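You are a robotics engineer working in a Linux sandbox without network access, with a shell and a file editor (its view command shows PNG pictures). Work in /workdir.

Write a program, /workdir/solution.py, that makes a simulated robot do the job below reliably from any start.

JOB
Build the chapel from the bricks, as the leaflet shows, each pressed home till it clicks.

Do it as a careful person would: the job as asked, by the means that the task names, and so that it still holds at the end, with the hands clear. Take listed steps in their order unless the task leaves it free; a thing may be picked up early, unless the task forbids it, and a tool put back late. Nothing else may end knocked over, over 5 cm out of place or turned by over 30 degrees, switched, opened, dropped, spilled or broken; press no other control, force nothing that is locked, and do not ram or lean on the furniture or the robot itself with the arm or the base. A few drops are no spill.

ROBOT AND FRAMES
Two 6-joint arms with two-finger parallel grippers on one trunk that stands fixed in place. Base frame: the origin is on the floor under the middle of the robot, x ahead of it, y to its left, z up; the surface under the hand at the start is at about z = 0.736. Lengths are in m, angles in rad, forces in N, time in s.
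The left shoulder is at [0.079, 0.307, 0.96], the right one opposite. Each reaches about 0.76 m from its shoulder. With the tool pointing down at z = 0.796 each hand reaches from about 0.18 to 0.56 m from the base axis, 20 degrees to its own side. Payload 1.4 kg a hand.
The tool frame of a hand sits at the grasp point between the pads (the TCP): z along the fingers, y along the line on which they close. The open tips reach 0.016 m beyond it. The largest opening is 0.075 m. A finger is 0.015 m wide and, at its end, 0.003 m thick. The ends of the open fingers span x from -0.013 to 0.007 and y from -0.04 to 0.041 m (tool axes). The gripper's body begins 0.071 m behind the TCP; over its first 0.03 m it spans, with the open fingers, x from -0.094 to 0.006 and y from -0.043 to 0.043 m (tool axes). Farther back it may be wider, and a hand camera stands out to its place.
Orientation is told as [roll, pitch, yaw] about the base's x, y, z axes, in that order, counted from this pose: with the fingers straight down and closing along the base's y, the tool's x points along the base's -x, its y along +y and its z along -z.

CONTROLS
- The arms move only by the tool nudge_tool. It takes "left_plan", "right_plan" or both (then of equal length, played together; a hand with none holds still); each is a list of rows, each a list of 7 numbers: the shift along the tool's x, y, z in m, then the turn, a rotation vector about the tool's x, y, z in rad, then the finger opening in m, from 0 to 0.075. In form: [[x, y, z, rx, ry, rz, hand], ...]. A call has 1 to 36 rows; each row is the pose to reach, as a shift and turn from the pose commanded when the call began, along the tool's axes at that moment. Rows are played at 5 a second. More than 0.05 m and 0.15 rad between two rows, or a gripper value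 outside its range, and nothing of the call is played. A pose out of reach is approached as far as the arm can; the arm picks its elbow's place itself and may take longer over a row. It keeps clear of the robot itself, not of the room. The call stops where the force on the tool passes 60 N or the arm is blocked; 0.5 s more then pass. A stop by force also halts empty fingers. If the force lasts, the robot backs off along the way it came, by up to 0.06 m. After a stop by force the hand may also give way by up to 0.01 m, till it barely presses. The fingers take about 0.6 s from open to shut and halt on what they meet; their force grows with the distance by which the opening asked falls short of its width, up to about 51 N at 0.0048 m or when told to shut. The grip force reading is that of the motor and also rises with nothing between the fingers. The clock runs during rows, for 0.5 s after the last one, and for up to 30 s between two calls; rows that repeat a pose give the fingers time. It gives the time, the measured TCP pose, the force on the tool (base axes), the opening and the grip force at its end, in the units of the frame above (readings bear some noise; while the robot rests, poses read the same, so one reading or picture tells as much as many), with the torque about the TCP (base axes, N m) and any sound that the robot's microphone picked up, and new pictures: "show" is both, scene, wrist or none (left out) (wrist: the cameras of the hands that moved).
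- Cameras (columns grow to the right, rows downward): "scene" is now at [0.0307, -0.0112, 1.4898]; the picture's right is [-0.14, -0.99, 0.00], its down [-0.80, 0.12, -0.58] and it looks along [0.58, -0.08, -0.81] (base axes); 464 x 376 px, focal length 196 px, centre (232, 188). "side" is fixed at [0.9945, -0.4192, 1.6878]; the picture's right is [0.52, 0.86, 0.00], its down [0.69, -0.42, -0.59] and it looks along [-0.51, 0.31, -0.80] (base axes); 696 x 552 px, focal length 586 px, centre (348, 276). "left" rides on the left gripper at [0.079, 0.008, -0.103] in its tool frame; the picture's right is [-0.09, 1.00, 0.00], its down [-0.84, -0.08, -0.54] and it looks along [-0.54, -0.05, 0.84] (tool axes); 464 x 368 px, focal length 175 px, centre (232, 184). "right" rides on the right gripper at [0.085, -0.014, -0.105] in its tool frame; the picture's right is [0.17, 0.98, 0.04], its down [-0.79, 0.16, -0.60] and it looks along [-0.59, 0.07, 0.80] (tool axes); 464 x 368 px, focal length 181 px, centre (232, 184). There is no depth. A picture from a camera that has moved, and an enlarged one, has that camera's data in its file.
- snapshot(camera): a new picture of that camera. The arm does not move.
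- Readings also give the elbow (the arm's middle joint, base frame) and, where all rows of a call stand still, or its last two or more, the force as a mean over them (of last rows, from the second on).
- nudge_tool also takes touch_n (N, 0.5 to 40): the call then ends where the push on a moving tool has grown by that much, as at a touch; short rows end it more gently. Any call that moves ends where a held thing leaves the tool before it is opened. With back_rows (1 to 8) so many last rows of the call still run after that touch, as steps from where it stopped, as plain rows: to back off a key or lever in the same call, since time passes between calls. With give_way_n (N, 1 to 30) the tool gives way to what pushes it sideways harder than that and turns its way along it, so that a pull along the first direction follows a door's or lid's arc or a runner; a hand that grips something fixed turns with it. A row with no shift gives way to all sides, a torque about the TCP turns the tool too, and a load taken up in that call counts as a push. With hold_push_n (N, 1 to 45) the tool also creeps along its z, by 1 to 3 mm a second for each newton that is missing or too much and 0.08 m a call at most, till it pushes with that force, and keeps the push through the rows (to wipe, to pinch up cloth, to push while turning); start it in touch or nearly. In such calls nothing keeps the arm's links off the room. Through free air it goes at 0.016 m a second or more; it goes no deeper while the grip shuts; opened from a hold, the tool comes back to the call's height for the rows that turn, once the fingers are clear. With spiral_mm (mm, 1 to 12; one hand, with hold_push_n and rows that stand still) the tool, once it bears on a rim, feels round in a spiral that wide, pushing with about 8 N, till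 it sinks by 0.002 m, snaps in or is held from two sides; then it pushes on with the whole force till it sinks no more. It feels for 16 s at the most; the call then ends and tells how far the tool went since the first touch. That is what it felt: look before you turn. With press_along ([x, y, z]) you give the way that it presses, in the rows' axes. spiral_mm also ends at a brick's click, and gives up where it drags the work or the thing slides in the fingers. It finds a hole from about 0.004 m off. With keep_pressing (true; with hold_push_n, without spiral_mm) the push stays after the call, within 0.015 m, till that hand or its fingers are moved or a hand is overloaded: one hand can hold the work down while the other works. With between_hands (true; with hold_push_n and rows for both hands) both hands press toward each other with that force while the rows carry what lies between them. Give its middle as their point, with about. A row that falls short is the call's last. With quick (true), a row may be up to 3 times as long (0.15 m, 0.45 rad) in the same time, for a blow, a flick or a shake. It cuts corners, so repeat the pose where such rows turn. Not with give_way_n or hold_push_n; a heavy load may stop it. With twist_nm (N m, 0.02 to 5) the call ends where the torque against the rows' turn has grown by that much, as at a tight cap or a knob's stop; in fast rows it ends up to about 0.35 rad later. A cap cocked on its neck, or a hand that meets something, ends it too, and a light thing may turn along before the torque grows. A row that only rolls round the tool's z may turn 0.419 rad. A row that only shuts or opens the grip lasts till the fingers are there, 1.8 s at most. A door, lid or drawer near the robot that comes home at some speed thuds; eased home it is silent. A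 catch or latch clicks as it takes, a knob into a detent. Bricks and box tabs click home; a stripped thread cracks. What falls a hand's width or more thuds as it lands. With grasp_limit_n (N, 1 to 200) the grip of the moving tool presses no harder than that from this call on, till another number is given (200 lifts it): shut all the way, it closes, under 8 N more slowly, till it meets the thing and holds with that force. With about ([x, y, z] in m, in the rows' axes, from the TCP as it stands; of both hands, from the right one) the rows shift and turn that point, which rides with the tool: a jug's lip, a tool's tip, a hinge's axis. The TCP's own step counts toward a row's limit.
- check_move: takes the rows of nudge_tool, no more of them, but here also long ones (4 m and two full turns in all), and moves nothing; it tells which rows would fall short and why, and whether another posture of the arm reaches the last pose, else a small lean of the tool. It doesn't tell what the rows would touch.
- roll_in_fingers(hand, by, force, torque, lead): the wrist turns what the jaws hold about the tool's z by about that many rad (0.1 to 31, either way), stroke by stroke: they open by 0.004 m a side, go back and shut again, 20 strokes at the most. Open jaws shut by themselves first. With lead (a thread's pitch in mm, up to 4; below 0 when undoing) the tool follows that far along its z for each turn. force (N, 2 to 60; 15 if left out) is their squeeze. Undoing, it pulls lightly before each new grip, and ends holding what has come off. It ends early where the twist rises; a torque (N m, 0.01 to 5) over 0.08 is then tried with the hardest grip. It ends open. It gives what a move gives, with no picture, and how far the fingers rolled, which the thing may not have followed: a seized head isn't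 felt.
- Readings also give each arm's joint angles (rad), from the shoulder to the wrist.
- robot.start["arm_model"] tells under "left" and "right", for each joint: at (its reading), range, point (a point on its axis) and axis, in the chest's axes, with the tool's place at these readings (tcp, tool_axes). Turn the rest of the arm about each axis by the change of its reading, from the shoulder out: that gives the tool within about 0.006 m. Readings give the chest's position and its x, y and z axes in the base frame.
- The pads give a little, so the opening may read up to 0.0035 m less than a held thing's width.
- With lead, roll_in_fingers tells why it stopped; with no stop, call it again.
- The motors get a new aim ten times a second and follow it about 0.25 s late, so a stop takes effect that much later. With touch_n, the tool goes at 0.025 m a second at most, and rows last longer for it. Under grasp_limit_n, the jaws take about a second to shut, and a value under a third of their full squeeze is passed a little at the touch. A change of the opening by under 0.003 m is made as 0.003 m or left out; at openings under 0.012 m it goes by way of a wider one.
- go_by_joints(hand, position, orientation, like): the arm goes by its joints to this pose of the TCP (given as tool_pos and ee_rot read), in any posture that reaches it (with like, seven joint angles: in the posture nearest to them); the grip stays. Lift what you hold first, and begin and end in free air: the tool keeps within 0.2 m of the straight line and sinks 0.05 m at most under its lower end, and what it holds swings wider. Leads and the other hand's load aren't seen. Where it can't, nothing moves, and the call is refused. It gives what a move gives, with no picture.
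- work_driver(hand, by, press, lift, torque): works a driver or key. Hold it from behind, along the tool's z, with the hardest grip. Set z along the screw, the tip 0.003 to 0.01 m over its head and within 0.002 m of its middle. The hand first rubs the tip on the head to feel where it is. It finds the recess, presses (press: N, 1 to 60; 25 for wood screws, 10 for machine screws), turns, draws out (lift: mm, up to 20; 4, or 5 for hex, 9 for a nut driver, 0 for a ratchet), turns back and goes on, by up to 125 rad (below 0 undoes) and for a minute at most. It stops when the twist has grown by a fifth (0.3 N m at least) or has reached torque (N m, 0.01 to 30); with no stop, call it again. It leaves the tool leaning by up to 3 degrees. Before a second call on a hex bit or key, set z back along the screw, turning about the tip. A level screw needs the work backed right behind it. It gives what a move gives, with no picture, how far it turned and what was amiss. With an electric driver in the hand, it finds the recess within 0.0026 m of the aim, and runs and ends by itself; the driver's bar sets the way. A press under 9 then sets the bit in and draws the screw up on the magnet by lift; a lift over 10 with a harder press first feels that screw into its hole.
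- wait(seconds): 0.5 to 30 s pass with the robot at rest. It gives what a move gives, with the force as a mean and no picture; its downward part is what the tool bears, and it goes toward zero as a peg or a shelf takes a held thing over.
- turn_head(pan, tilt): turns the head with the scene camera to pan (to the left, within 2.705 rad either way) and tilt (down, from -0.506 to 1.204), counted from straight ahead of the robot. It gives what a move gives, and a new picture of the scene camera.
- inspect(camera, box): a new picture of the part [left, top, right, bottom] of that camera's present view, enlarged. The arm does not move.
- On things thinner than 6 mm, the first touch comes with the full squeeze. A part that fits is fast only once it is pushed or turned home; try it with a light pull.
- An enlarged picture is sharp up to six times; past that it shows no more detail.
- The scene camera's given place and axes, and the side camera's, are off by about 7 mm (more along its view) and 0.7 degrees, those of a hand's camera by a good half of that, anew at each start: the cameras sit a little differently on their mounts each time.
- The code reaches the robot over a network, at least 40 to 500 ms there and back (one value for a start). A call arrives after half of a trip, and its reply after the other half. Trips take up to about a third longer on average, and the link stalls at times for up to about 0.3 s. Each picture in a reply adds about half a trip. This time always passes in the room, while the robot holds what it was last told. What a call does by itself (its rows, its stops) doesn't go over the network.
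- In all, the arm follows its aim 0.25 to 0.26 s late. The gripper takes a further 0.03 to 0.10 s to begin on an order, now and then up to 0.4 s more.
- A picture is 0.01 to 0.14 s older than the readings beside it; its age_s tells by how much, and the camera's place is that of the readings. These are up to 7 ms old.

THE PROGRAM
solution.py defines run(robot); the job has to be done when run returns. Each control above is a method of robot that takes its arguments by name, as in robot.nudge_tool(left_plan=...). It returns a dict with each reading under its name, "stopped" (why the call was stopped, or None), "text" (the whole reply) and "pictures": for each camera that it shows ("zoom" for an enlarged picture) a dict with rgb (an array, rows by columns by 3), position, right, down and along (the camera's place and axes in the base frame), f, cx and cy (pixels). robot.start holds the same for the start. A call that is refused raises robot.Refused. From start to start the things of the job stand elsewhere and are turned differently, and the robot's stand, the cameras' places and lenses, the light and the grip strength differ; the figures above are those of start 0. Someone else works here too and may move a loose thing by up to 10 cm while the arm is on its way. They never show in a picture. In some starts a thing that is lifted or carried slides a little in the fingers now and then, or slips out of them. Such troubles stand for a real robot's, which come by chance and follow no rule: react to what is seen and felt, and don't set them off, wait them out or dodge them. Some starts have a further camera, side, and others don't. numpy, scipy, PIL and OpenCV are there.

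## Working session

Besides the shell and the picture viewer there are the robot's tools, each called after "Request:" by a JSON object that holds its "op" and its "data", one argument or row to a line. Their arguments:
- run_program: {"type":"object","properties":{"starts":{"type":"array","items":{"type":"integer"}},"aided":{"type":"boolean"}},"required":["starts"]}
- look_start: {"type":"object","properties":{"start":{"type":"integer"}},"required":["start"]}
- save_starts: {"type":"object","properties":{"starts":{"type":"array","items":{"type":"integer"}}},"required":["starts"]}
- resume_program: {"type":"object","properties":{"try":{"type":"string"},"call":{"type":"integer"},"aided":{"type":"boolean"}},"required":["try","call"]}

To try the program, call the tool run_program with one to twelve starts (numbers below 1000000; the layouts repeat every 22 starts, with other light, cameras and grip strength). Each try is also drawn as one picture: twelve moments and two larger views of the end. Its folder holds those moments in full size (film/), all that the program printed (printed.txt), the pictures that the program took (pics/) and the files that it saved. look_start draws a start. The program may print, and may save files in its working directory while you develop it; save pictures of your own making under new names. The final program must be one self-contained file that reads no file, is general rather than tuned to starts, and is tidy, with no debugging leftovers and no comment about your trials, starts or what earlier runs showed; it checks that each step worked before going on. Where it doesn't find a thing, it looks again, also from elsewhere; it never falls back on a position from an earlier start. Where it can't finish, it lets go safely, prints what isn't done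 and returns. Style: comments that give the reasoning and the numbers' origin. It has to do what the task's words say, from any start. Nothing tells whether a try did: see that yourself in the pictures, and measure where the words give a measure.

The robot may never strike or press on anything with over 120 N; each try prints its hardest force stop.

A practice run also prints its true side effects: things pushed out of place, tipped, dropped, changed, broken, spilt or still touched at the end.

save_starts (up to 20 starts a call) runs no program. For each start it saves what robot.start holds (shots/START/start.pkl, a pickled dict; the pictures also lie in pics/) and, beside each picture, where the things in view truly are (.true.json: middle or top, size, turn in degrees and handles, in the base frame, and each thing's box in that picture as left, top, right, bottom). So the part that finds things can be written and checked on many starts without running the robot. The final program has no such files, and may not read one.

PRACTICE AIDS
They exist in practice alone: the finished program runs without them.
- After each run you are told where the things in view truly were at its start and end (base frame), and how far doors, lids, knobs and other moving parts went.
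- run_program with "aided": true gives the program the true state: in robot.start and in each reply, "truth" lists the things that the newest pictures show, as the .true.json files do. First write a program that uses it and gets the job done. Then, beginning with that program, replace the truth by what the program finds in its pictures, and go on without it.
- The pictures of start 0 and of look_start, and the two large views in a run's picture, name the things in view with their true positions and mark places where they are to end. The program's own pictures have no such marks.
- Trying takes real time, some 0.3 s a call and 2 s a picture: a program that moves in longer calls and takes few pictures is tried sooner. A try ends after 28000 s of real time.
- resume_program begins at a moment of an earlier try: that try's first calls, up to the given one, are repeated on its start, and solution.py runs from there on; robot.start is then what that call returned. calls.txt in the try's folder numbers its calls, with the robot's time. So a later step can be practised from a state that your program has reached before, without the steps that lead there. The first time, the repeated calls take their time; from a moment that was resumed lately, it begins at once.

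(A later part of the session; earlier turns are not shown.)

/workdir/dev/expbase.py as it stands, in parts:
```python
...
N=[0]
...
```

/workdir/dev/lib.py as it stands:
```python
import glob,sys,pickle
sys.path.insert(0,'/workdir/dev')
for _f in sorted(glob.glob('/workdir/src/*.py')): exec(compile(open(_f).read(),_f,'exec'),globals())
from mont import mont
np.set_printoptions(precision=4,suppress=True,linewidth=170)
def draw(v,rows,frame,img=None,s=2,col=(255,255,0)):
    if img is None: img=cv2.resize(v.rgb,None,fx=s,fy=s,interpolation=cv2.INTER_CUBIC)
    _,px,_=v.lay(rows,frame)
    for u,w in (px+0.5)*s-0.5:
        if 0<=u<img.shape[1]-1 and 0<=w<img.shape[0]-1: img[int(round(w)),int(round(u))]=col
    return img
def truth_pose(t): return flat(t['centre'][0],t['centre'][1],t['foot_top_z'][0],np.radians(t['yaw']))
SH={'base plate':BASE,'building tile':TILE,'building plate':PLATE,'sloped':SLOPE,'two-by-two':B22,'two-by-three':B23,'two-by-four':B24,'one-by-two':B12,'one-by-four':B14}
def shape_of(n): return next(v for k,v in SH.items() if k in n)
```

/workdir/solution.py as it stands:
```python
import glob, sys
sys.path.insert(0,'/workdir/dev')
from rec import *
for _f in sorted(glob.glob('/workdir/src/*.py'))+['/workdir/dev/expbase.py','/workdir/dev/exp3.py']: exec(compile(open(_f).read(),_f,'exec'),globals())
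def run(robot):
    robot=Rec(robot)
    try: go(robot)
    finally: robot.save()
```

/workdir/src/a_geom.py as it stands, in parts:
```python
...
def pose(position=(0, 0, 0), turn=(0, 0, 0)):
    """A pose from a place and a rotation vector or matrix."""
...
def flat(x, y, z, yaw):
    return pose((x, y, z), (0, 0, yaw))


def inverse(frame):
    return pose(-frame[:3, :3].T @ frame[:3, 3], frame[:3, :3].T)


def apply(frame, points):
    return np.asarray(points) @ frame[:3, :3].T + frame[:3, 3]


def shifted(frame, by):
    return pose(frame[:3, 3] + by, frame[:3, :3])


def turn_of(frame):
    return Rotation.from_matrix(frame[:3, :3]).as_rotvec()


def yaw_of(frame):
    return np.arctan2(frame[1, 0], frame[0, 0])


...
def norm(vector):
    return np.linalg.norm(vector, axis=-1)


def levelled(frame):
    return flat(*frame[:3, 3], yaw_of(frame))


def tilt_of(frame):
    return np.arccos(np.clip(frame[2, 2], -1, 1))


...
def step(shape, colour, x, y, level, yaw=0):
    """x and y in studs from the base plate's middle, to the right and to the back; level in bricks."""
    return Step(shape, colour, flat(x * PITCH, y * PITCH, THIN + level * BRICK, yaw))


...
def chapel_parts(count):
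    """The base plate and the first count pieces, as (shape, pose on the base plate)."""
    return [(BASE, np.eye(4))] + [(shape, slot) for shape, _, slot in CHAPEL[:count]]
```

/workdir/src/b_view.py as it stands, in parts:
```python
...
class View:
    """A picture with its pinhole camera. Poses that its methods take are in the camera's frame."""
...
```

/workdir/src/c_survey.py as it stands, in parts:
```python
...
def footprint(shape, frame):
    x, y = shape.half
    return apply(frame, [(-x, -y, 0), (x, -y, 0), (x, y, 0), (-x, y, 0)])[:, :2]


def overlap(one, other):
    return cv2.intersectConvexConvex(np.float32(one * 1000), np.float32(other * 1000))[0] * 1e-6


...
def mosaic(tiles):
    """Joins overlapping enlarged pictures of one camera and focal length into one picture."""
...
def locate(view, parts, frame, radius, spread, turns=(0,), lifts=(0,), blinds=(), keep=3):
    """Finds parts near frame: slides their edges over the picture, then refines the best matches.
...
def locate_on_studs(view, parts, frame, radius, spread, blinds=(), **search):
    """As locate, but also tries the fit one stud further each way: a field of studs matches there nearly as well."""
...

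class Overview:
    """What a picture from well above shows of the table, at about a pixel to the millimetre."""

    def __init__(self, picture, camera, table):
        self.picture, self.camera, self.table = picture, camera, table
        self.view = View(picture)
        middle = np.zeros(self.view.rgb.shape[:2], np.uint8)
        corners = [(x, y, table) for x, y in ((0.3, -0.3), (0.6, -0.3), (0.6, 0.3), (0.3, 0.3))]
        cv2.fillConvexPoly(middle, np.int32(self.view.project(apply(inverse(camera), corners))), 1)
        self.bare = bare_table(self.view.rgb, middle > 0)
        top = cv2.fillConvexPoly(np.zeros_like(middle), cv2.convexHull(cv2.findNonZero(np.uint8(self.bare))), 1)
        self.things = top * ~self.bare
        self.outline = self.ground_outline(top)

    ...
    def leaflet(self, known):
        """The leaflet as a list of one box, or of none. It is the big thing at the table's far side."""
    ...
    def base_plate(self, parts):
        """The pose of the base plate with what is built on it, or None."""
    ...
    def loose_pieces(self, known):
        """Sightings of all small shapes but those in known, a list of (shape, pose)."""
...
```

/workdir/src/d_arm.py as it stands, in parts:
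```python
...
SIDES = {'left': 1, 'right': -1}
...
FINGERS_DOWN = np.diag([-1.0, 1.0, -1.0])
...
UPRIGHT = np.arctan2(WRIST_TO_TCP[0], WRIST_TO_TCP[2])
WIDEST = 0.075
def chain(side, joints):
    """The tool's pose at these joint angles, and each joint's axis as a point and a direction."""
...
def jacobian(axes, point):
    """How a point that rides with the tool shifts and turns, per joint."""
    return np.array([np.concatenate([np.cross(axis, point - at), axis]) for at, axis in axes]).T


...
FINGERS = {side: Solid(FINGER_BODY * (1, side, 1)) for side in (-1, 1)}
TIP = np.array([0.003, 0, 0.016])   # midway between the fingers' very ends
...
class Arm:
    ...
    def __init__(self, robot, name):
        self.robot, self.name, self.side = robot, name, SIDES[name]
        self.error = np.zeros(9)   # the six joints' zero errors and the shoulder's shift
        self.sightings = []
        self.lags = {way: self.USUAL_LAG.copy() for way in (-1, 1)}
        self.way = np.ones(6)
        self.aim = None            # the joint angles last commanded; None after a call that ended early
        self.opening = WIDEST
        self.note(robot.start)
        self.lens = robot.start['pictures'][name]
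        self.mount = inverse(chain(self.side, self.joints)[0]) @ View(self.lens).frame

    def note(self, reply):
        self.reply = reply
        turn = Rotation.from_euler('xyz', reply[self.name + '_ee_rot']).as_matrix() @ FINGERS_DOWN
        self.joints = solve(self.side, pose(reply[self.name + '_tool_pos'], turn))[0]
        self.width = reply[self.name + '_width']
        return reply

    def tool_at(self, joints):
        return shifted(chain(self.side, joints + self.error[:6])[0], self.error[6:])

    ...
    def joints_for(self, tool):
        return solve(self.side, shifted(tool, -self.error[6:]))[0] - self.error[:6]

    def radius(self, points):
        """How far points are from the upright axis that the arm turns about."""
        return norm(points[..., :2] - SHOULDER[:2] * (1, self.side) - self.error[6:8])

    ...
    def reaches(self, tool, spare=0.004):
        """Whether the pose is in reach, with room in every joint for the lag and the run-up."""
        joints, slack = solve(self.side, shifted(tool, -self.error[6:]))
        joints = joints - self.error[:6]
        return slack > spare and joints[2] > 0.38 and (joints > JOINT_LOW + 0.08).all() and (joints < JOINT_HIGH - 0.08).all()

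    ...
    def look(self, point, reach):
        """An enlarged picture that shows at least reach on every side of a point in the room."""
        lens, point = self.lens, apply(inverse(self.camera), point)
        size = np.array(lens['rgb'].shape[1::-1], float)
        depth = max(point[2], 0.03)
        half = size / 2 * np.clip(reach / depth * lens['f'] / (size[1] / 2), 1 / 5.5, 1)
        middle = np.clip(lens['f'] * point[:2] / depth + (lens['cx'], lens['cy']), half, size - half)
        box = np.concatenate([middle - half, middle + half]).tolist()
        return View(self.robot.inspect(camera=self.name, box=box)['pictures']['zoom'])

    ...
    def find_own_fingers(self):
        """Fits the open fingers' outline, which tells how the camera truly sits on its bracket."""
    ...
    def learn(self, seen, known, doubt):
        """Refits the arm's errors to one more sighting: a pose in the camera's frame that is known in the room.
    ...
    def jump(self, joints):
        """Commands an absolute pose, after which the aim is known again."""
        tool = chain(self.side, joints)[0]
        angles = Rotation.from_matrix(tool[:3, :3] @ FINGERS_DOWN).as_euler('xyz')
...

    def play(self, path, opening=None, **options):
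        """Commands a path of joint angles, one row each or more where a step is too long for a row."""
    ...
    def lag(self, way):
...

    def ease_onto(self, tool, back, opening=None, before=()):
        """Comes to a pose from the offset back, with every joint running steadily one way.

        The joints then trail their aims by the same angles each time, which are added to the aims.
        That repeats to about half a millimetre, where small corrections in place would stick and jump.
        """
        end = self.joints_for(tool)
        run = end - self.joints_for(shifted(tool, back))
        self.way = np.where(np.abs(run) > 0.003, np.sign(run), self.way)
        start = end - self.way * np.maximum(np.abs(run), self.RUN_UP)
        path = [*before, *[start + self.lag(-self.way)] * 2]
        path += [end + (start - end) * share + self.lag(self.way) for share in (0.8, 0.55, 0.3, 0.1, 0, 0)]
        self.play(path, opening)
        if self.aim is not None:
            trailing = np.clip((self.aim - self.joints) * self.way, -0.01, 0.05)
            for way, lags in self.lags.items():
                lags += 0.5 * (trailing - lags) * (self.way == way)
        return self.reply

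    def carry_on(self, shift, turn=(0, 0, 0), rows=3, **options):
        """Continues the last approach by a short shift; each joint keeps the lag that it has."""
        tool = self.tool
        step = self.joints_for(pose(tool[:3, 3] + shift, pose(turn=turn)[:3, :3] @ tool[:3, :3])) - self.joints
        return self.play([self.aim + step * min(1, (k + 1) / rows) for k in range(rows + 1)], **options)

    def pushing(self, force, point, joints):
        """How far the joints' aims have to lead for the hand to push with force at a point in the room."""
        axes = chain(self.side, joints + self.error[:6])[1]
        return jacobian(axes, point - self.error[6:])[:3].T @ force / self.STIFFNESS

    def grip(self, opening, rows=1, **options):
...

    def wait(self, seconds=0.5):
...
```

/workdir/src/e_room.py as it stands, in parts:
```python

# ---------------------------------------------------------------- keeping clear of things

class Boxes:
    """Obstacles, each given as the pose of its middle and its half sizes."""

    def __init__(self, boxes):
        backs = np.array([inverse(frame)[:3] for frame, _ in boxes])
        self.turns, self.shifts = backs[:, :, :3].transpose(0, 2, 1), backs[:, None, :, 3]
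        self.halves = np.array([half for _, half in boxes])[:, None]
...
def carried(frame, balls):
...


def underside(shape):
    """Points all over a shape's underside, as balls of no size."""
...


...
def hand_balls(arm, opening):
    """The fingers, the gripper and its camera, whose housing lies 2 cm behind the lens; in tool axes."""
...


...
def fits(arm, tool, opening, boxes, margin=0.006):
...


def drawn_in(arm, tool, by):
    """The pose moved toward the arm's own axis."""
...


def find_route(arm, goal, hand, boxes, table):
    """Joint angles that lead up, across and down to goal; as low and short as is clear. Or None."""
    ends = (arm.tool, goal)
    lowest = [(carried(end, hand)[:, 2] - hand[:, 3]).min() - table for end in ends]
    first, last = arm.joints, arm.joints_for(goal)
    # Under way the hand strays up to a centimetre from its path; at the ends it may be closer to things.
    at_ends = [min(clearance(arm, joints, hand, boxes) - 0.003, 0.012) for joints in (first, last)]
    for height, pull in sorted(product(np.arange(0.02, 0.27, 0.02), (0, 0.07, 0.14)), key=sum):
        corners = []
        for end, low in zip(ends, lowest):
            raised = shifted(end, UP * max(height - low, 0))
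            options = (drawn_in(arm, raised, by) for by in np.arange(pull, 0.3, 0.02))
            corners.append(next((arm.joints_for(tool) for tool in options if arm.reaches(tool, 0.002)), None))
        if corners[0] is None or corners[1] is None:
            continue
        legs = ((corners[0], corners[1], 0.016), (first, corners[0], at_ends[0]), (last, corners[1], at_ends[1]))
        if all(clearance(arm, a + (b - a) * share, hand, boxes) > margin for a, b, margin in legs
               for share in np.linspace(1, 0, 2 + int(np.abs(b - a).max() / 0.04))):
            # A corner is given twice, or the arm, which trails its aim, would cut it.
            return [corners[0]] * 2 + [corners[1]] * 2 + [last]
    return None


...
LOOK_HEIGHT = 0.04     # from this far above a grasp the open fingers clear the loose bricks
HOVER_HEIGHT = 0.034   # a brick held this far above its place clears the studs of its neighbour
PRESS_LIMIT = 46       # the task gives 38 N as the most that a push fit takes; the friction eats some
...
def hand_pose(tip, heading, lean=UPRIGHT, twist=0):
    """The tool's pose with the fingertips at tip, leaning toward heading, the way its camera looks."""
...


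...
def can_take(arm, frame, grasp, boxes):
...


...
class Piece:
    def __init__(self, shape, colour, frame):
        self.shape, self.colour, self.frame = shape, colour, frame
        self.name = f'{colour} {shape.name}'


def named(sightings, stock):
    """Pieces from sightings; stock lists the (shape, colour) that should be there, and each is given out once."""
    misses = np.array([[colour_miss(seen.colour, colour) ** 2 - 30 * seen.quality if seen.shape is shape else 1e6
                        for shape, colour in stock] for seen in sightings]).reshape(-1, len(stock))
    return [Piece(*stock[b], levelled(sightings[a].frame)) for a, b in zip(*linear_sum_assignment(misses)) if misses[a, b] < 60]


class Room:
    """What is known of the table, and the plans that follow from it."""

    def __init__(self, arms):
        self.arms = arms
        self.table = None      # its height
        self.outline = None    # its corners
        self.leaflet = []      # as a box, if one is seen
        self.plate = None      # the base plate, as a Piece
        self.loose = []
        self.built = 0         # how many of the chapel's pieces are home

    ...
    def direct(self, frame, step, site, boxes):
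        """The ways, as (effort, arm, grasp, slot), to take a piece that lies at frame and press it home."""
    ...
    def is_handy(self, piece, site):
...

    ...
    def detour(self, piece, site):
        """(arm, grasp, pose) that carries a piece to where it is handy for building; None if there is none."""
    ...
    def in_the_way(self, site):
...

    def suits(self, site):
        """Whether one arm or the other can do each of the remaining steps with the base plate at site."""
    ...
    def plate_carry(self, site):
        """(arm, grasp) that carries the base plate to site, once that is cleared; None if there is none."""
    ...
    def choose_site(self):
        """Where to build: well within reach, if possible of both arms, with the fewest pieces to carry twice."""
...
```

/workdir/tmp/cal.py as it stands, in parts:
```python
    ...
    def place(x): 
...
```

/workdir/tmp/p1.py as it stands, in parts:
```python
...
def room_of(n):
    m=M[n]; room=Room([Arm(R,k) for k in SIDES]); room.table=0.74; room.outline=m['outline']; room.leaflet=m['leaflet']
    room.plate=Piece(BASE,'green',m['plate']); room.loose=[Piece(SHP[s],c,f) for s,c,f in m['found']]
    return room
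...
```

```bash
cd /workdir; python3 - <<'E'
s=open('src/d_arm.py').read()
a=s.index('    def carry_on('); b=s.index('    def pushing(')
s=s[:a]+'''    def follow(self, path, opening=None, pace=1.0):
        """Runs straight, in joint angles, to each point of path, with every running joint's aim leading by its lag.

        The row that takes up the slack before each leg also keeps the trailing arm from cutting the corner.
        pace is the most that a joint turns in a row.
        """
        aims, start = [], self.joints
        for end in path:
            lead = self.lag(np.sign(end - start) * (np.abs(end - start) > 0.003))
            if lead.any():
                aims += list(np.linspace(start, end, 2 + int(np.abs(end - start).max() / pace)) + lead)
                start = end
        return self.play(aims + aims[-1:] or [start], opening)

    def glide(self, tool, opening=None):
        """Goes gently and straight to a pose nearby."""
        return self.follow([self.joints_for(tool)], opening, 0.05)

'''+s[b:]
s=s.replace('''        self.opening = WIDEST
        self.note(robot.start)''','''        self.opening = WIDEST
        self.clicks = 0            # how many have been heard in this arm's calls
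        self.note(robot.start)''')
s=s.replace('''    def note(self, reply):
        self.reply = reply
''','''    def listen(self, reply):
        self.clicks += 'click' in (reply.get('heard') or '')
        return reply

    def note(self, reply):
        self.reply = self.listen(reply)
''')
s=s.replace("return View(self.robot.inspect(camera=self.name, box=box)['pictures']['zoom'])","return View(self.listen(self.robot.inspect(camera=self.name, box=box))['pictures']['zoom'])")
s=s.replace('''    def ease_onto(self, tool, back, opening=None, before=()):''','''    def ease_onto(self, tool, back, opening=None):''')
s=s.replace("path = [*before, *[start + self.lag(-self.way)] * 2]","path = [start + self.lag(-self.way)] * 2")
s=s.replace("lags += 0.5 * (trailing - lags)","lags += 0.3 * (trailing - lags)")
open('src/d_arm.py','w').write(s)

s=open('src/e_room.py').read()
s=s.replace('''            # A corner is given twice, or the arm, which trails its aim, would cut it.
            return [corners[0]] * 2 + [corners[1]] * 2 + [last]''','''            return corners + [last]''')
s=s.replace('''    def __init__(self, arms):
        self.arms = arms
        self.table = None      # its height
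        self.outline = None    # its corners
''','''    def __init__(self):
        self.arms = []
        self.outline = None    # the table's corners
''')
s=s.replace('self.table','TABLE').replace('def find_route(arm, goal, hand, boxes, table):','def find_route(arm, goal, hand, boxes):').replace('.min() - table for end','.min() - TABLE for end')
s=s.replace('''# ---------------------------------------------------------------- keeping clear of things

''','''# ---------------------------------------------------------------- keeping clear of things

# Plans are made in the head camera's picture of the room, raised or lowered till the table is this high.
# How each arm truly stands to that picture, its height included, it learns from its own camera.
TABLE = 0.74


''')
open('src/e_room.py','w').write(s)

s=open('src/c_survey.py').read()
s=s.replace('''class Overview:
''','''def locate_widely(view, parts, frame, blinds):
    """Finds studded parts with a camera that may look some 6 degrees away from where it is thought to."""
    best, spread = (frame, 0.0), (0.02, 0.02, 0.02, 0.1, 0.1, 0.1)
    for pitch, sway in product((0, -0.07, 0.07), repeat=2):
        if best[1] < 0.85:
            other = locate(view, parts, pose(turn=(pitch, sway, 0)) @ frame, 0.012 + 0.06 * norm(frame[:3, 3]), spread,
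                           turns=np.radians([-6, -3, 0, 3, 6]), lifts=(-0.012, 0, 0.012), blinds=blinds)
            best = max(best, other, key=lambda result: result[1])
    return locate_on_studs(view, parts, best[0], 0.002, spread, blinds)


class Overview:
''')
open('src/c_survey.py','w').write(s)
E
cat > src/f_hand.py <<'E'


# ---------------------------------------------------------------- taking and setting down

class Mishap(Exception):
    """Something is not as planned. The builder then looks at the table again and plans anew."""


class Hand(Arm):
    """An arm with what it holds, and its moves about the room."""

    def __init__(self, robot, name, room):
        super().__init__(robot, name)
        self.room = room
        self.piece = self.grasp = None
        self.held = None   # the held piece's pose in the camera's frame
        # Out to the side, where the arm hides nothing from the head and is out of the other one's way.
        self.home = flat(0.12, self.side * 0.57, 1.0, self.side * 1.35) @ pose(turn=FINGERS_DOWN)

    def parts_of(self, piece):
        return chapel_parts(self.room.built) if piece is self.room.plate else [(piece.shape, np.eye(4))]

    def check(self):
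        """Raises if the last call ended early or the fingers have lost their piece."""
        if self.piece and self.width < self.grasp.width - 0.007:
            lost, self.piece = self.piece, None
            raise Mishap(f'the {lost.name} slipped out of the {self.name} hand')
        if self.reply['stopped']:
            raise Mishap(f'the {self.name} arm stopped: {self.reply["stopped"]}')

    def travel(self, goal, opening=None):
        hand = hand_balls(self, max(self.width, opening or 0))
        if self.piece:
            hand = np.vstack([hand, carried(self.mount @ self.held, underside(self.piece.shape))])
        route = find_route(self, goal, hand, self.room.boxes([self.piece]))
        if route is None:
            raise Mishap(f'the {self.name} arm finds no clear way')
        self.follow(route, opening)
        self.check()

    def park(self):
        if norm(self.tool[:3, 3] - self.home[:3, 3]) > 0.07:
            self.travel(self.home)

    def rise(self, by=LOOK_HEIGHT):
        tool = shifted(self.tool, UP * by)
        self.glide(next((up for up in (drawn_in(self, tool, by) for by in np.arange(0, 0.05, 0.005)) if self.reaches(up, 0.002)), tool))

    def get_bearings(self):
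        """Learns the arm's errors from two looks at the base plate, with the hand well above the table."""
        plate, parts = self.room.plate.frame, chapel_parts(self.room.built)
        outward = self.outward(plate[:3, 3])
        for swing in (0, -0.5 * self.side):
            heading = np.arctan2(outward[1], outward[0]) + swing
            tools = (hand_pose(plate[:3, 3] + UP * 0.13 - outward * back, heading, lean)
                     for back in (0.06, 0.03, 0, 0.1, 0.14, 0.18, 0.22, 0.26, 0.3, 0.34) for lean in (UPRIGHT, 0))
            tool = next((tool for tool in tools if self.radius(tool[:3, 3]) < 0.46 and fits(self, tool, WIDEST, self.room.boxes(), 0.02)), None)
            if tool is None:
                continue
            self.travel(tool, WIDEST)
            self.wait()
            if not self.knows_fingers:
                self.knows_fingers = self.find_own_fingers()
            view = self.look(plate[:3, 3], 0.09 + 0.12 * norm(plate[:3, 3] - self.camera[:3, 3]))
            seen, quality = locate_widely(view, parts, inverse(self.camera) @ plate, self.blinds())
            log('bearings', self.name, self.knows_fingers, quality, six(inverse(plate) @ self.camera @ seen)); shot(view, 'cal', (parts, seen, self.blinds()))  #D
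            if quality > 0.7:
                self.learn(seen, plate, (0.004, 0.004, 0.002, 0.006, 0.006, 0.01))
        if not (self.sightings and self.knows_fingers):
            raise Mishap(f'the {self.name} camera does not make out the base plate and the fingers')

    def sight(self, piece, radius, learn=False):
        """Finds a piece on the table within radius of where it is thought to be."""
        view = self.look(apply(piece.frame, piece.shape.middle), piece.shape.radius + radius + 0.012)
        wide = dict(turns=(-0.1, 0, 0.1), lifts=(-0.006, 0, 0.006)) if radius > 0.008 else {}
        finder = locate_on_studs if piece is self.room.plate else locate
        seen, quality = finder(view, self.parts_of(piece), inverse(self.camera) @ piece.frame, radius,
                               (0.008, 0.008, 0.008, 0.04, 0.04, 0.1), blinds=self.blinds(), **wide)
        log('  sight', piece.name, quality, six(inverse(piece.frame) @ self.camera @ seen)); shot(view, 'sight', (self.parts_of(piece), seen, self.blinds()), bad=quality < .75)  #D
        if quality < 0.6 or tilt_of(self.camera @ seen) > 0.15:
            raise Mishap(f'the {piece.name} is not where it was seen')
        if learn and piece.surveyed:
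            self.learn(seen, piece.frame, (0.004, 0.004, 0.002, 0.015, 0.015, 0.04))
        piece.frame, piece.surveyed = levelled(self.camera @ seen), False
        return seen

    def see_held(self, view=None, blinds=()):
        """Measures how the piece sits in the fingers now; it may have slid."""
        view = view or self.look(apply(self.camera @ self.held, self.piece.shape.middle), self.piece.shape.radius + 0.015)
        parts, blinds = self.parts_of(self.piece), self.blinds() + list(blinds)
        held, quality = locate(view, parts, self.held, 0.002, (0.003,) * 3 + (0.05,) * 3, blinds=blinds, keep=1)
        for tip in (0, -0.15, 0.15, -0.3, 0.3):
            if quality < 0.75:   # a sliding piece mostly turns about the line between the pads
                turned = inverse(self.mount) @ pose(TIP / 2, (0, tip, 0)) @ pose(-TIP / 2) @ self.mount @ self.held
                other = locate(view, parts, turned, 0.008, (0.005,) * 3 + (0.1,) * 3, turns=(-0.06, 0, 0.06), blinds=blinds)
                held, quality = max((held, quality), other, key=lambda result: result[1])
        self.qh = quality  #D
        if norm(held[:3, 3] - self.held[:3, 3]) > .001 or quality < .7: log('  held', quality, six(inverse(self.held) @ held)); shot(view, 'held', (parts, held, blinds), bad=quality < .7)  #D
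        if quality < 0.55:
            raise Mishap(f'the {self.piece.name} is not seen in the fingers')
        self.held = held

    def take(self, piece, grasp):
        """Picks a piece up. False if a close look shows that it has to be held some other way."""
        log('take', self.name, piece.name, piece.frame[:2, 3] * 1000, 'lean', np.degrees(grasp.lean), 't', self.reply['t'])  #D
        self.travel(shifted(piece.frame @ grasp.hand, UP * LOOK_HEIGHT), grasp.opening)
        self.sight(piece, 0.02, learn=True)
        if not can_take(self, piece.frame, grasp, self.room.boxes([piece])):
            return False
        thin = piece.shape.height < BRICK
        for _ in range(6):
            self.ease_onto(piece.frame @ grasp.hand, UP * 0.02)
            self.check()
            seen = self.sight(piece, 0.005)
            miss = (inverse(piece.frame @ grasp.hand) @ self.tool)[:3, 3] @ grasp.hand[:3, :3].T
            log('  miss', miss * 1000)  #D
            if norm(miss[:2]) < 0.003 and abs(miss[2]) < (0.0012 if thin else 0.002):
                break
        else:
            raise Mishap(f'the {self.name} hand does not settle on the {piece.name}')
        self.grip(0, 3)
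        self.piece, self.grasp = piece, grasp
        # Shutting brings the piece to the middle between the pads.
        self.held = shifted(seen, self.mount[1, :3] * (miss @ grasp.hand[:3, 1]))
        log('  width', self.width * 1000)  #D
        self.check()
        self.rise()
        self.check()
        self.see_held()
        log('  hold', self.qh, six(inverse(grasp.hand @ self.mount @ self.held)))  #D
        return True

    def bringing(self, frame):
        """The tool's pose that brings the held piece to frame."""
        return frame @ inverse(self.mount @ self.held)

    def release(self, opening):
        self.piece = None
        self.play([self.joints] * 3, opening)
        self.rise()
        self.check()

    def set_down(self, frame):
        piece = self.piece
        log('set down', piece.name, frame[:2, 3] * 1000)  #D
        self.travel(self.bringing(shifted(frame, UP * LOOK_HEIGHT)))
        self.see_held()
        # Aiming 4 mm low makes sure that the piece stands before it is let go; the soft arm then presses with some 2 N.
        self.glide(self.bringing(shifted(frame, -UP * 0.004)))
        self.check()
        piece.frame = levelled(self.camera @ self.held)
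        self.release(self.grasp.opening)
        self.sight(piece, 0.01)
E
cat > src/g_fit.py <<'E'


# ---------------------------------------------------------------- fitting a piece on its studs

class Fitting:
    """Sets the held piece on the studs of its place and presses it home.

    The studs only take a piece that is within a third of a millimetre, the arm lands it within
    about one, and a piece that is slid over the studs drags the light base plate along. So the
    piece is set down lightly, measured, lifted and set down anew, till it sinks onto the studs.
    """

    RESTING = 0.0044   # how high a piece is that stands on the studs' tops
    ENTERED = 0.0035   # below this it has the studs inside it
    LIFT = 0.01        # between tries; the piece then stays below the top of a neighbour
    TRIES = 50
    PITCH_JOINTS = np.array([0, 1, 1, 1, 0, 0], bool)

    def __init__(self, hand, slot):
        self.hand, self.room, self.slot, self.shape = hand, hand.room, slot, hand.piece.shape
        self.place = self.room.plate.frame @ slot
        self.parts = [(shape, inverse(slot) @ frame) for shape, frame in chapel_parts(self.room.built)]
        self.beside = [(shape, frame) for shape, frame in self.parts[1:] if abs(frame[2, 3]) < 0.001]
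        # The side on which the piece will touch a neighbour, in the place's axes.
        self.toward = np.array([0.0, 0.0, 0.0])
        for way in ((1, 0, 0), (-1, 0, 0), (0, 1, 0), (0, -1, 0)):
            nudged = footprint(self.shape, pose(np.multiply(way, 0.002)))
            if any(overlap(nudged, footprint(*part)) > 1e-5 for part in self.beside):
                self.toward += way
        self.offset = None   # the piece's pose, as seen from its place

    def measure(self, radius=0.003):
        """Measures the piece and the chapel in one picture, so that the camera's errors cancel."""
        hand, guess = self.hand, inverse(self.hand.camera) @ self.place
        middle = (apply(hand.camera @ hand.held, self.shape.middle) + self.place[:3, 3]) / 2
        view = hand.look(middle, 0.04 + 2.5 * radius)
        hand.see_held(view, [(shape, guess @ frame, 0.001) for shape, frame in self.beside])
        blinds = hand.blinds() + [(self.shape, hand.held, 0.001)]
        spread = (0.005, 0.005, 0.005, 0.03, 0.03, 0.05)
        if radius > 0.005:
            seen, quality = locate_on_studs(view, self.parts, guess, radius, spread, blinds,
                                            turns=(-0.05, 0, 0.05), lifts=(-0.005, 0, 0.005))
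        else:
            seen, quality = locate(view, self.parts, guess, radius, spread, blinds=blinds, keep=2)
        self.note = f'q {hand.qh:.2f} {quality:.2f} moved {six(inverse(guess) @ seen)[[0, 1, 5]]}'; self.ray = (inverse(seen) @ pose())[:3, 3]  #D
        shot(view, 'fit', (hand.parts_of(hand.piece), hand.held, hand.blinds()), (self.parts, seen, blinds), bad=quality < .65 or radius > .005)  #D
        if quality < 0.55:
            raise Mishap('the chapel is not where it was seen')
        self.place, self.offset = hand.camera @ seen, inverse(seen) @ hand.held
        self.room.plate.frame = levelled(self.place) @ inverse(self.slot)
        return seen

    def hover(self):
        """Brings the piece over its place, 5 mm off from a neighbour."""
        hand = self.hand
        hand.travel(hand.bringing(self.place @ pose(UP * HOVER_HEIGHT - 0.005 * self.toward)))
        expected = levelled(self.place)
        seen = self.measure(0.012)
        log('  hover', six(self.offset), self.note, 'tilt', np.degrees(turn_of(self.place @ inverse(levelled(self.place))))[:2])  #D
        if norm(self.place[:3, 3] - expected[:3, 3]) < 0.012:
            expected[2, 3] = TABLE + self.slot[2, 3]
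            hand.learn(seen, expected, (0.008, 0.008, 0.002, 0.008, 0.008, 0.03))
            self.place = hand.camera @ seen

    def rates(self):
        """How the piece shifts and turns, in its place's axes, per joint."""
        hand = self.hand
        axes = chain(hand.side, hand.joints + hand.error[:6])[1]
        rates = jacobian(axes, (hand.camera @ hand.held)[:3, 3] - hand.error[6:])
        return np.vstack([self.place[:3, :3].T @ rates[:3], self.place[:3, :3].T @ rates[3:]])

    def correction(self, miss, joints):
        """The turns of these joints that best undo a miss, and what is left of it, in what the studs allow."""
        allowed = np.array([0.0002, 0.0002, 0.0002, 0.015, 0.015, 0.0003 / self.shape.radius])
        rates = self.rates() * joints / allowed[:, None]
        turns = np.linalg.lstsq(rates, -miss / allowed, rcond=None)[0]
        return turns, norm(rates @ turns + miss / allowed)

    def pushing(self, joints, force):
        """Aims that press the piece straight down with force. The big joints' friction is added."""
        lead = self.hand.pushing(-force * self.place[:3, 2], self.place[:3, 3], joints)
        return joints + lead + self.hand.lag(np.sign(lead)) * (0, 1, 1, 0, 0, 0)

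    def peck(self, landing, moving, height):
        """Lifts the piece and sets it down at the joint angles landing, with some 5 N.

        Joints that are not in moving keep their aims in the middle of their play, so friction holds them.
        The others take a run-up, always the same way, which leads toward the neighbour if there is one.
        """
        hand = self.hand
        tool, toward = hand.tool_at(landing), self.place[:3, :3] @ self.toward
        outward = flat(0, 0, 0, landing[0] + hand.error[0])[:3, 0]
        back = height * self.place[:3, 2] - 0.003 * outward * (outward @ toward)
        drop = (landing - hand.joints_for(shifted(tool, back))) * self.PITCH_JOINTS
        sideways = moving & ~self.PITCH_JOINTS
        run = np.where(self.toward @ self.rates()[:3] < 0, -1, 1) * hand.RUN_UP * sideways
        drop_lag, run_lag = hand.lag(np.sign(drop)), hand.lag(np.sign(run))
        raised = landing - drop + hand.lag(-np.sign(drop))
        aims = [np.where(self.PITCH_JOINTS, raised, hand.joints)] * (1 if sideways.any() else 2)
        if sideways.any():
            aims += [raised - run + hand.lag(-np.sign(run))] * 2 + [raised - run * share + run_lag for share in (0.6, 0.3)]
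        aims += [landing - drop * share + drop_lag - run * rest + run_lag
                 for share, rest in ((1, 0.1), (0.75, 0), (0.5, 0), (0.25, 0))]
        # Aiming 3 mm too deep keeps all joints running, and the path straight, till the piece touches.
        aims += [landing + drop * share * 0.003 / height + drop_lag for share in (0, 1)]
        aims += [aims[-1] + hand.pushing(-5 * self.place[:3, 2], self.place[:3, 3], landing)] * 2
        hand.play(aims)
        hand.check()

    def press(self):
        """Presses harder and harder till it clicks, as long as the piece is seen to sink."""
        hand, clicks, pressed = self.hand, self.hand.clicks, 5
        for force in (12, 22, 33, PRESS_LIMIT):
            hand.play([self.pushing(hand.joints, newtons) for newtons in ((pressed + force) / 2, force, force)])
            pressed = force
            self.measure()
            log('  press', force, six(self.offset, 2), self.note, hand.reply[hand.name + '_wrist_force'], hand.reply.get('heard'), hand.reply['stopped'])  #D
            if hand.clicks > clicks or self.offset[2, 3] > self.ENTERED - 0.0002 or hand.reply['stopped']:
                break
        hand.play([self.pushing(hand.joints, pressed * share) for share in (0.6, 0.3, 0.05)] + [hand.joints])
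        return hand.clicks > clicks

    def run(self):
        hand = self.hand
        self.hover()
        moving, trim, counts = np.ones(6, bool), np.zeros(6), np.zeros(6)
        landing = hand.joints_for(hand.bringing(self.place @ pose(UP * self.RESTING - 0.004 * self.toward)))
        self.peck(landing, moving, 0.025)
        aimed = -0.004 * self.toward
        for attempt in range(self.TRIES):
            self.measure()
            log('  peck', attempt, ''.join(str(k + 1) for k in np.flatnonzero(moving)).ljust(6), six(self.offset, 2), self.note)  #D
            trace(kind='peck', step=self.room.built, arm=hand.name, n=attempt, moving=moving, offset=self.offset, eye=self.ray, out=self.place[:3, :3].T @ hand.outward(self.place[:3, 3]), toward=self.toward, aimed=aimed, trim=trim.copy())  #D
            if self.offset[2, 3] < self.ENTERED and self.press():
                return
            miss = np.concatenate([self.offset[:3, 3] - UP * self.RESTING, turn_of(self.offset)])
            if self.offset[2, 3] < self.RESTING + 0.001:
                # What the last landing missed by, on average, is a fault of the lags and is trimmed away.
                counts += moving
                level = np.concatenate([miss[:3] * (1, 1, 0) - aimed, miss[3:] * moving[[4, 4, 5]]])
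                trim += self.correction(level, moving)[0] * np.maximum(1 / (counts + 1), 0.25)
            aimed = np.zeros(3)
            for joints in ((1, 2, 3), (0, 1, 2, 3), (0, 1, 2, 3, 5), range(6)):
                moving = np.isin(np.arange(6), joints)
                turns, left = self.correction(miss, moving)
                if left < 1:
                    break
            self.peck(hand.joints + turns + trim * moving, moving, self.LIFT)
        raise Mishap(f'the {hand.piece.name} does not go onto its studs')
E
cat > src/h_build.py <<'E'


# ---------------------------------------------------------------- the job

class Builder:
    def __init__(self, robot):
        self.robot, self.room = robot, Room()
        self.hands = self.room.arms = [Hand(robot, name, self.room) for name in SIDES]
        self.head_error = None   # how far the head camera's picture of the room has to be raised
        self.site = None         # where the base plate is still to be carried
        self.settled = False     # whether it has got there

    def only(self, hand):
        """The hand, with the other one out of its way."""
        for other in self.hands:
            if other is not hand:
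                other.park()
        return hand

    def overview(self):
        """Eight enlarged pictures from the head, joined into one with a focal length of 1000 pixels."""
        whole = self.robot.turn_head(pan=0, tilt=0.95)['pictures']['scene']
        middle, scale = np.array([whole['cx'], whole['cy']] * 2), whole['f'] / 1000
        boxes = [middle + scale * np.array([u - 232, v - 188, u + 232, v + 188]) for v in (-243, 125) for u in (-684, -228, 228, 684)]
        return mosaic([self.robot.inspect(camera='scene', box=box.tolist())['pictures']['zoom'] for box in boxes])

    def survey(self):
        room = self.room
        self.only(None)
        picture = self.overview()
        camera, parts = View(picture).frame, chapel_parts(room.built)
        plate = Overview(picture, shifted(camera, UP * (self.head_error or 0)), TABLE).base_plate(parts)
        if plate is None:
            raise Mishap('the base plate is not in sight')
        if self.head_error is None:
            self.head_error = TABLE - plate[2, 3]
        room.plate = room.plate or Piece(BASE, 'green', None)
        room.plate.frame, room.plate.surveyed = flat(*plate[:2, 3], TABLE, yaw_of(plate)), True
        if room.built == 0 and room.plate.frame[1, 0] > 0:   # either long side may be the front; it is to face the robot
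            room.plate.frame = room.plate.frame @ flat(0, 0, 0, np.pi)
        known = [(shape, room.plate.frame @ slot) for shape, slot in parts]
        overview = Overview(picture, shifted(camera, UP * self.head_error), TABLE)
        room.outline, room.leaflet = overview.outline, overview.leaflet(known)
        stock = [step[:2] for step in CHAPEL[room.built:]] + list(SPARES)
        for hand in self.hands:
            if hand.piece and hand.piece is not room.plate:
                stock.remove((hand.piece.shape, hand.piece.colour))
        room.loose = sorted(named(overview.loose_pieces(known), stock), key=lambda piece: norm(piece.frame[:3, 3] - plate[:3, 3]))
        log('survey', len(room.loose), 'of', len(stock), 'plate', six(room.plate.frame), 'head', self.head_error * 1000); keep(picture, 'survey')  #D

    def get_bearings(self):
        """Surveys the table and fits both arms to that. It counts only if the base plate lay still meanwhile."""
        for hand in self.hands:
            hand.jump(hand.joints_for(hand.home))
        self.survey()
        for _ in range(4):
            before, troubles = self.room.plate.frame, []
            for hand in self.hands:
                hand.forget()
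                try:
                    self.only(hand).get_bearings()
                except Mishap as trouble:
                    troubles.append(trouble)
            self.survey()
            if not troubles and norm(before[:3, 3] - self.room.plate.frame[:3, 3]) < 0.005:
                return
        raise Mishap('the hands\' cameras do not agree with the head\'s')

    def carry(self, piece, hand, grasp, frame):
        if self.only(hand).take(piece, grasp):
            hand.set_down(frame)
            return True
        return False

    def settle_plate(self):
        """One move toward having the base plate where all of the chapel is within reach."""
        room = self.room
        self.site = room.choose_site() if self.site is None else self.site
        if self.site is None:
            raise Mishap('there is no room to build within reach')
        log('site', six(self.site))  #D
        if np.allclose(self.site, room.plate.frame):
            self.settled = True
            return
        for piece in room.in_the_way(self.site):
            plan = room.detour(piece, self.site)
            if plan is None:
                raise Mishap(f'the {piece.name} cannot be moved out of the way')
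            self.carry(piece, *plan)
            return
        hold = room.plate_carry(self.site)
        if hold is None:
            raise Mishap('the base plate cannot be taken')
        if self.carry(room.plate, *hold, self.site):
            self.site = None
            self.survey()
            self.settled = room.suits(room.plate.frame)

    def add_piece(self, piece):
        room = self.room
        ways = room.direct(piece.frame, CHAPEL[room.built], room.plate.frame, room.boxes([piece]))
        _, hand, grasp, slot = min(ways, key=lambda way: way[0])
        if self.only(hand).take(piece, grasp):
            Fitting(hand, slot).run()
            room.loose.remove(piece)
            room.built += 1
            hand.release(grasp.width + (0.003 if piece.shape is TILE else 0.008))
            print(f'{room.built} of {len(CHAPEL)}: the {piece.name} has clicked home')
            log('BUILT', room.built, piece.name, 't', hand.reply['t'])  #D

    def next_move(self):
        room = self.room
        if not self.settled:
            return self.settle_plate()
        site, queue = room.plate.frame, room.queue()
        if queue[0] is None:
            raise Mishap(f'no {CHAPEL[room.built].colour} {CHAPEL[room.built].shape.name} is in sight')
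        # Pieces that lie awkwardly are fetched first, while the chapel is still low and no obstacle.
        for piece in queue:
            if piece and not room.is_handy(piece, site):
                plan = room.detour(piece, site)
                if plan:
                    return self.carry(piece, *plan)
                if piece is queue[0]:
                    raise Mishap(f'the {piece.name} is out of reach')
        return self.add_piece(queue[0])

    def build(self):
        self.get_bearings()
        while self.room.built < len(CHAPEL):
            self.next_move()
        self.only(None)


def run(robot):
    builder = Builder(robot)
    try:
        builder.build()
    except Mishap as trouble:
        print('Stopped:', trouble)
        log('STOP', trouble)  #D
E
python3 - <<'E'
s=open('/workdir/src/d_arm.py').read()
s=s.replace('''        self.error = np.zeros(9)   # the six joints' zero errors and the shoulder's shift
        self.sightings = []
''','''        self.forget()
''')
s=s.replace('''        self.mount = inverse(chain(self.side, self.joints)[0]) @ View(self.lens).frame
''','''        self.mount = inverse(chain(self.side, self.joints)[0]) @ View(self.lens).frame
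        self.knows_fingers = False

    def forget(self):
        self.error = np.zeros(9)   # the six joints' zero errors and the shoulder's shift
        self.sightings = []
''')
open('/workdir/src/d_arm.py','w').write(s)
s=open('/workdir/src/e_room.py').read()
s=s.replace('''        self.name = f'{colour} {shape.name}'
''','''        self.name = f'{colour} {shape.name}'
        self.surveyed = True   # the pose is the head's, not a hand's
''')
s=s.replace('levelled(sightings[a].frame))','flat(*sightings[a].frame[:2, 3], TABLE, yaw_of(sightings[a].frame)))')
open('/workdir/src/e_room.py','w').write(s)
E
cat > dev/debug.py <<'E'
import pickle as _pk, time as _tm, os as _os
np.set_printoptions(precision=2, suppress=True, linewidth=200, floatmode='maxprec')
_N=[0]; _T0=_tm.time()
def six(F,d=1): return np.r_[F[:3,3]*1000,np.degrees(turn_of(F))].round(d)
def log(*a):
    with open('trace.txt','a') as f: f.write(f'[{_N[0]:03d}] '+' '.join(f'{x:.2f}' if isinstance(x,(float,np.floating)) else str(x) for x in a)+'\n')
def trace(**k):
    with open('trace.pkl','ab') as f: _pk.dump(k,f)
def keep(pic,tag):
    _N[0]+=1; _pk.dump(pic,open(f'k{_N[0]:03d}_{tag}.pkl','wb'))
def shot(view,tag,*items,bad=True):
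    _N[0]+=1
    _pk.dump(dict(f=view.f,centre=view.centre,frame=view.frame,png=cv2.imencode('.png',view.rgb)[1],items=[([(s.name,f) for s,f in p],F,[(getattr(s,'name',None) or (1 if s is FINGERS[1] else -1),o,m) for s,o,m in b]) for p,F,b in items]),open(f's{_N[0]:03d}_{tag}.pkl','wb'))
class _Tap:
    def __init__(s,r): s._r=r; s.start=r.start; s.Refused=r.Refused
    def __getattr__(s,n):
        f=getattr(s._r,n)
        def g(**k):
            try: r=f(**k)
            except s.Refused as e: log('REFUSED',n,e); raise
            x=' | '.join(l for l in r['text'].split('\n') if l and not l.startswith(('t:','left_','right_','chest','head ','right joints','left joints','heard: click')))
            if x and n not in('inspect','turn_head','snapshot'): log('    TEXT',n,x[:400])
            if r.get('truth'): _Tap.truth=r['truth']
            return r
        return g
_run=run
def run(robot):
    try: _run(_Tap(robot))
    except Exception:
        import traceback; log('CRASH',traceback.format_exc()); raise
    finally: log('END real',_tm.time()-_T0,'cpu',_tm.process_time())
E
cat > dev/make.py <<'E'
import glob,sys
src=''.join(open(f).read() for f in sorted(glob.glob('/workdir/src/*.py')))
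if sys.argv[1:]==['final']:
    src=''.join(l for l in src.splitlines(True) if not l.rstrip().endswith('#D'))
else:
    src+='\n\n'+open('/workdir/dev/debug.py').read()+''.join(open(f).read() for f in sys.argv[1:])
compile(src,'solution.py','exec'); open('/workdir/solution.py','w').write(src); print(len(src.splitlines()),'lines')
E
python3 dev/make.py; python3 -m pyflakes solution.py 2>&1 | head; sed -i 's/room=Room(\[Arm(R,k) for k in SIDES\]); room.table=0.74;/room=Room(); room.arms=[Hand(R,k,room) for k in SIDES];/' tmp/p1.py; python3 tmp/p1.py 6 14
```

```text
1777 lines
python3.13: No module named pyflakes
6 site [ 0.35 -0.02] -45 ['l', 'r'] move 0.05 clear 0 detours [25, 25, 25, 25, 33, -12, 0] [] t 0 0
14 site [ 0.3  -0.08] -90 ['l', 'r'] move 0.06 clear 1 detours [40, 33, 45] [] t 0 0
```

Request:
{"op": "run_program", "data": {
  "starts": [28,36],
  "aided": true
}}

```text
start 28: the program ran to its end; ended at 99 s after 61 calls; force stops 0; side effects: none; picture: runs/019_start28/film.png
truly, at the start (base frame, m): green base plate middle [0.322, -0.058, 0.748], turned -136.0 degrees; beige two-by-two building tile middle [0.594, -0.147, 0.746], turned -73.0 degrees; brown two-by-two brick middle [0.544, -0.005, 0.755], turned 7.0 degrees; grey two-by-three brick middle [0.457, 0.044, 0.755], turned -41.0 degrees; grey two-by-three brick middle [0.484, -0.115, 0.755], turned 1.0 degrees; blue two-by-three brick middle [0.618, 0.398, 0.755], turned -115.0 degrees; brown two-by-two brick middle [0.582, 0.103, 0.755], turned -117.0 degrees; purple two-by-three brick middle [0.656, -0.321, 0.755], turned 70.0 degrees; white two-by-four brick middle [0.343, 0.176, 0.755], turned -12.0 degrees; white two-by-four brick middle [0.455,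 -0.362, 0.755], turned 41.0 degrees; red two-by-three sloped brick middle [0.421, -0.164, 0.755], turned -37.0 degrees; white two-by-two brick middle [0.542, 0.286, 0.755], turned 90.0 degrees; red two-by-three sloped brick middle [0.215, 0.391, 0.755], turned 178.0 degrees; light blue two-by-two brick middle [0.499, -0.047, 0.755], turned 99.0 degrees; red two-by-two building plate middle [0.522, -0.19, 0.748], turned 71.0 degrees; yellow one-by-two brick middle [0.487, 0.197, 0.755], turned 66.0 degrees
truly, at the end (base frame, m): green base plate middle [0.322, -0.058, 0.748], turned -136.0 degrees; beige two-by-two building tile middle [0.469, -0.265, 0.746], turned -84.0 degrees; brown two-by-two brick middle [0.544, -0.005, 0.755], turned 7.0 degrees; grey two-by-three brick middle [0.457, 0.044, 0.755], turned -41.0 degrees; grey two-by-three brick middle [0.484, -0.115, 0.755], turned 1.0 degrees; blue two-by-three brick middle [0.618, 0.398, 0.755], turned -115.0 degrees; brown two-by-two brick middle [0.582, 0.103, 0.755], turned -117.0 degrees; purple two-by-three brick middle [0.656, -0.321, 0.755], turned 70.0 degrees; white two-by-four brick middle [0.343, 0.176, 0.755], turned -12.0 degrees; white two-by-four brick middle [0.455, -0.362, 0.755], turned 41.0 degrees; red two-by-three sloped brick middle [0.421, -0.164, 0.755], turned -37.0 degrees; white two-by-two brick middle [0.542, 0.286, 0.755], turned 90.0 degrees; red two-by-three sloped brick middle [0.215, 0.391, 0.755], turned 178.0 degrees; light blue two-by-two brick middle [0.499, -0.047, 0.755], turned 99.0 degrees; red two-by-two building plate middle [0.522, -0.19, 0.748], turned 71.0 degrees; yellow one-by-two brick middle [0.487, 0.197, 0.755], turned 66.0 degrees
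Stopped: the brown 2x2 brick is not where it was seen

start 36: the program ran to its end; ended at 120 s after 86 calls; force stops 0; side effects: none; picture: runs/019_start36/film.png
truly, at the start (base frame, m): green base plate middle [0.293, -0.137, 0.749], turned 148.0 degrees; beige two-by-two building tile middle [0.273, -0.232, 0.747], turned -152.0 degrees; brown two-by-two brick middle [0.593, 0.238, 0.756], turned 59.0 degrees; grey two-by-three brick middle [0.395, -0.217, 0.756], turned 139.0 degrees; grey two-by-three brick middle [0.324, -0.004, 0.756], turned -124.0 degrees; blue two-by-three brick middle [0.668, 0.314, 0.756], turned 44.0 degrees; brown two-by-two brick middle [0.334, 0.144, 0.756], turned 34.0 degrees; purple two-by-three brick middle [0.517, -0.14, 0.756], turned 164.0 degrees; white two-by-four brick middle [0.434, -0.097, 0.756], turned 12.0 degrees; white two-by-four brick middle [0.645, 0.119, 0.756], turned -18.0 degrees; red two-by-three sloped brick middle [0.479, -0.444, 0.756], turned 57.0 degrees; white two-by-two brick middle [0.548, -0.331, 0.756], turned 122.0 degrees; red two-by-three sloped brick middle [0.597, -0.11, 0.756], turned -61.0 degrees; light blue two-by-two brick middle [0.427, -0.019, 0.756], turned 147.0 degrees; red two-by-two building plate middle [0.59, -0.26, 0.749], turned 113.0 degrees; yellow one-by-two brick middle [0.501, 0.084, 0.756], turned -29.0 degrees
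truly, at the end (base frame, m): green base plate middle [0.306, -0.071, 0.749], turned 106.0 degrees; beige two-by-two building tile middle [0.273, -0.232, 0.747], turned -152.0 degrees; brown two-by-two brick middle [0.593, 0.238, 0.756], turned 59.0 degrees; grey two-by-three brick middle [0.395, -0.217, 0.756], turned 139.0 degrees; grey two-by-three brick middle [0.413, 0.07, 0.756], turned -132.0 degrees; blue two-by-three brick middle [0.668, 0.314, 0.756], turned 44.0 degrees; brown two-by-two brick middle [0.334, 0.144, 0.756], turned 34.0 degrees; purple two-by-three brick middle [0.517, -0.14, 0.756], turned 164.0 degrees; white two-by-four brick middle [0.434, -0.097, 0.756], turned 12.0 degrees; white two-by-four brick middle [0.645, 0.119, 0.756], turned -18.0 degrees; red two-by-three sloped brick middle [0.479, -0.444, 0.756], turned 57.0 degrees; white two-by-two brick middle [0.548, -0.331, 0.756], turned 122.0 degrees; red two-by-three sloped brick middle [0.597, -0.11, 0.756], turned -61.0 degrees; light blue two-by-two brick middle [0.427, -0.019, 0.756], turned 147.0 degrees; red two-by-two building plate middle [0.59, -0.26, 0.749], turned 113.0 degrees; yellow one-by-two brick middle [0.501, 0.084, 0.756], turned -29.0 degrees
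Stopped: no beige 2x2 tile is in sight
```

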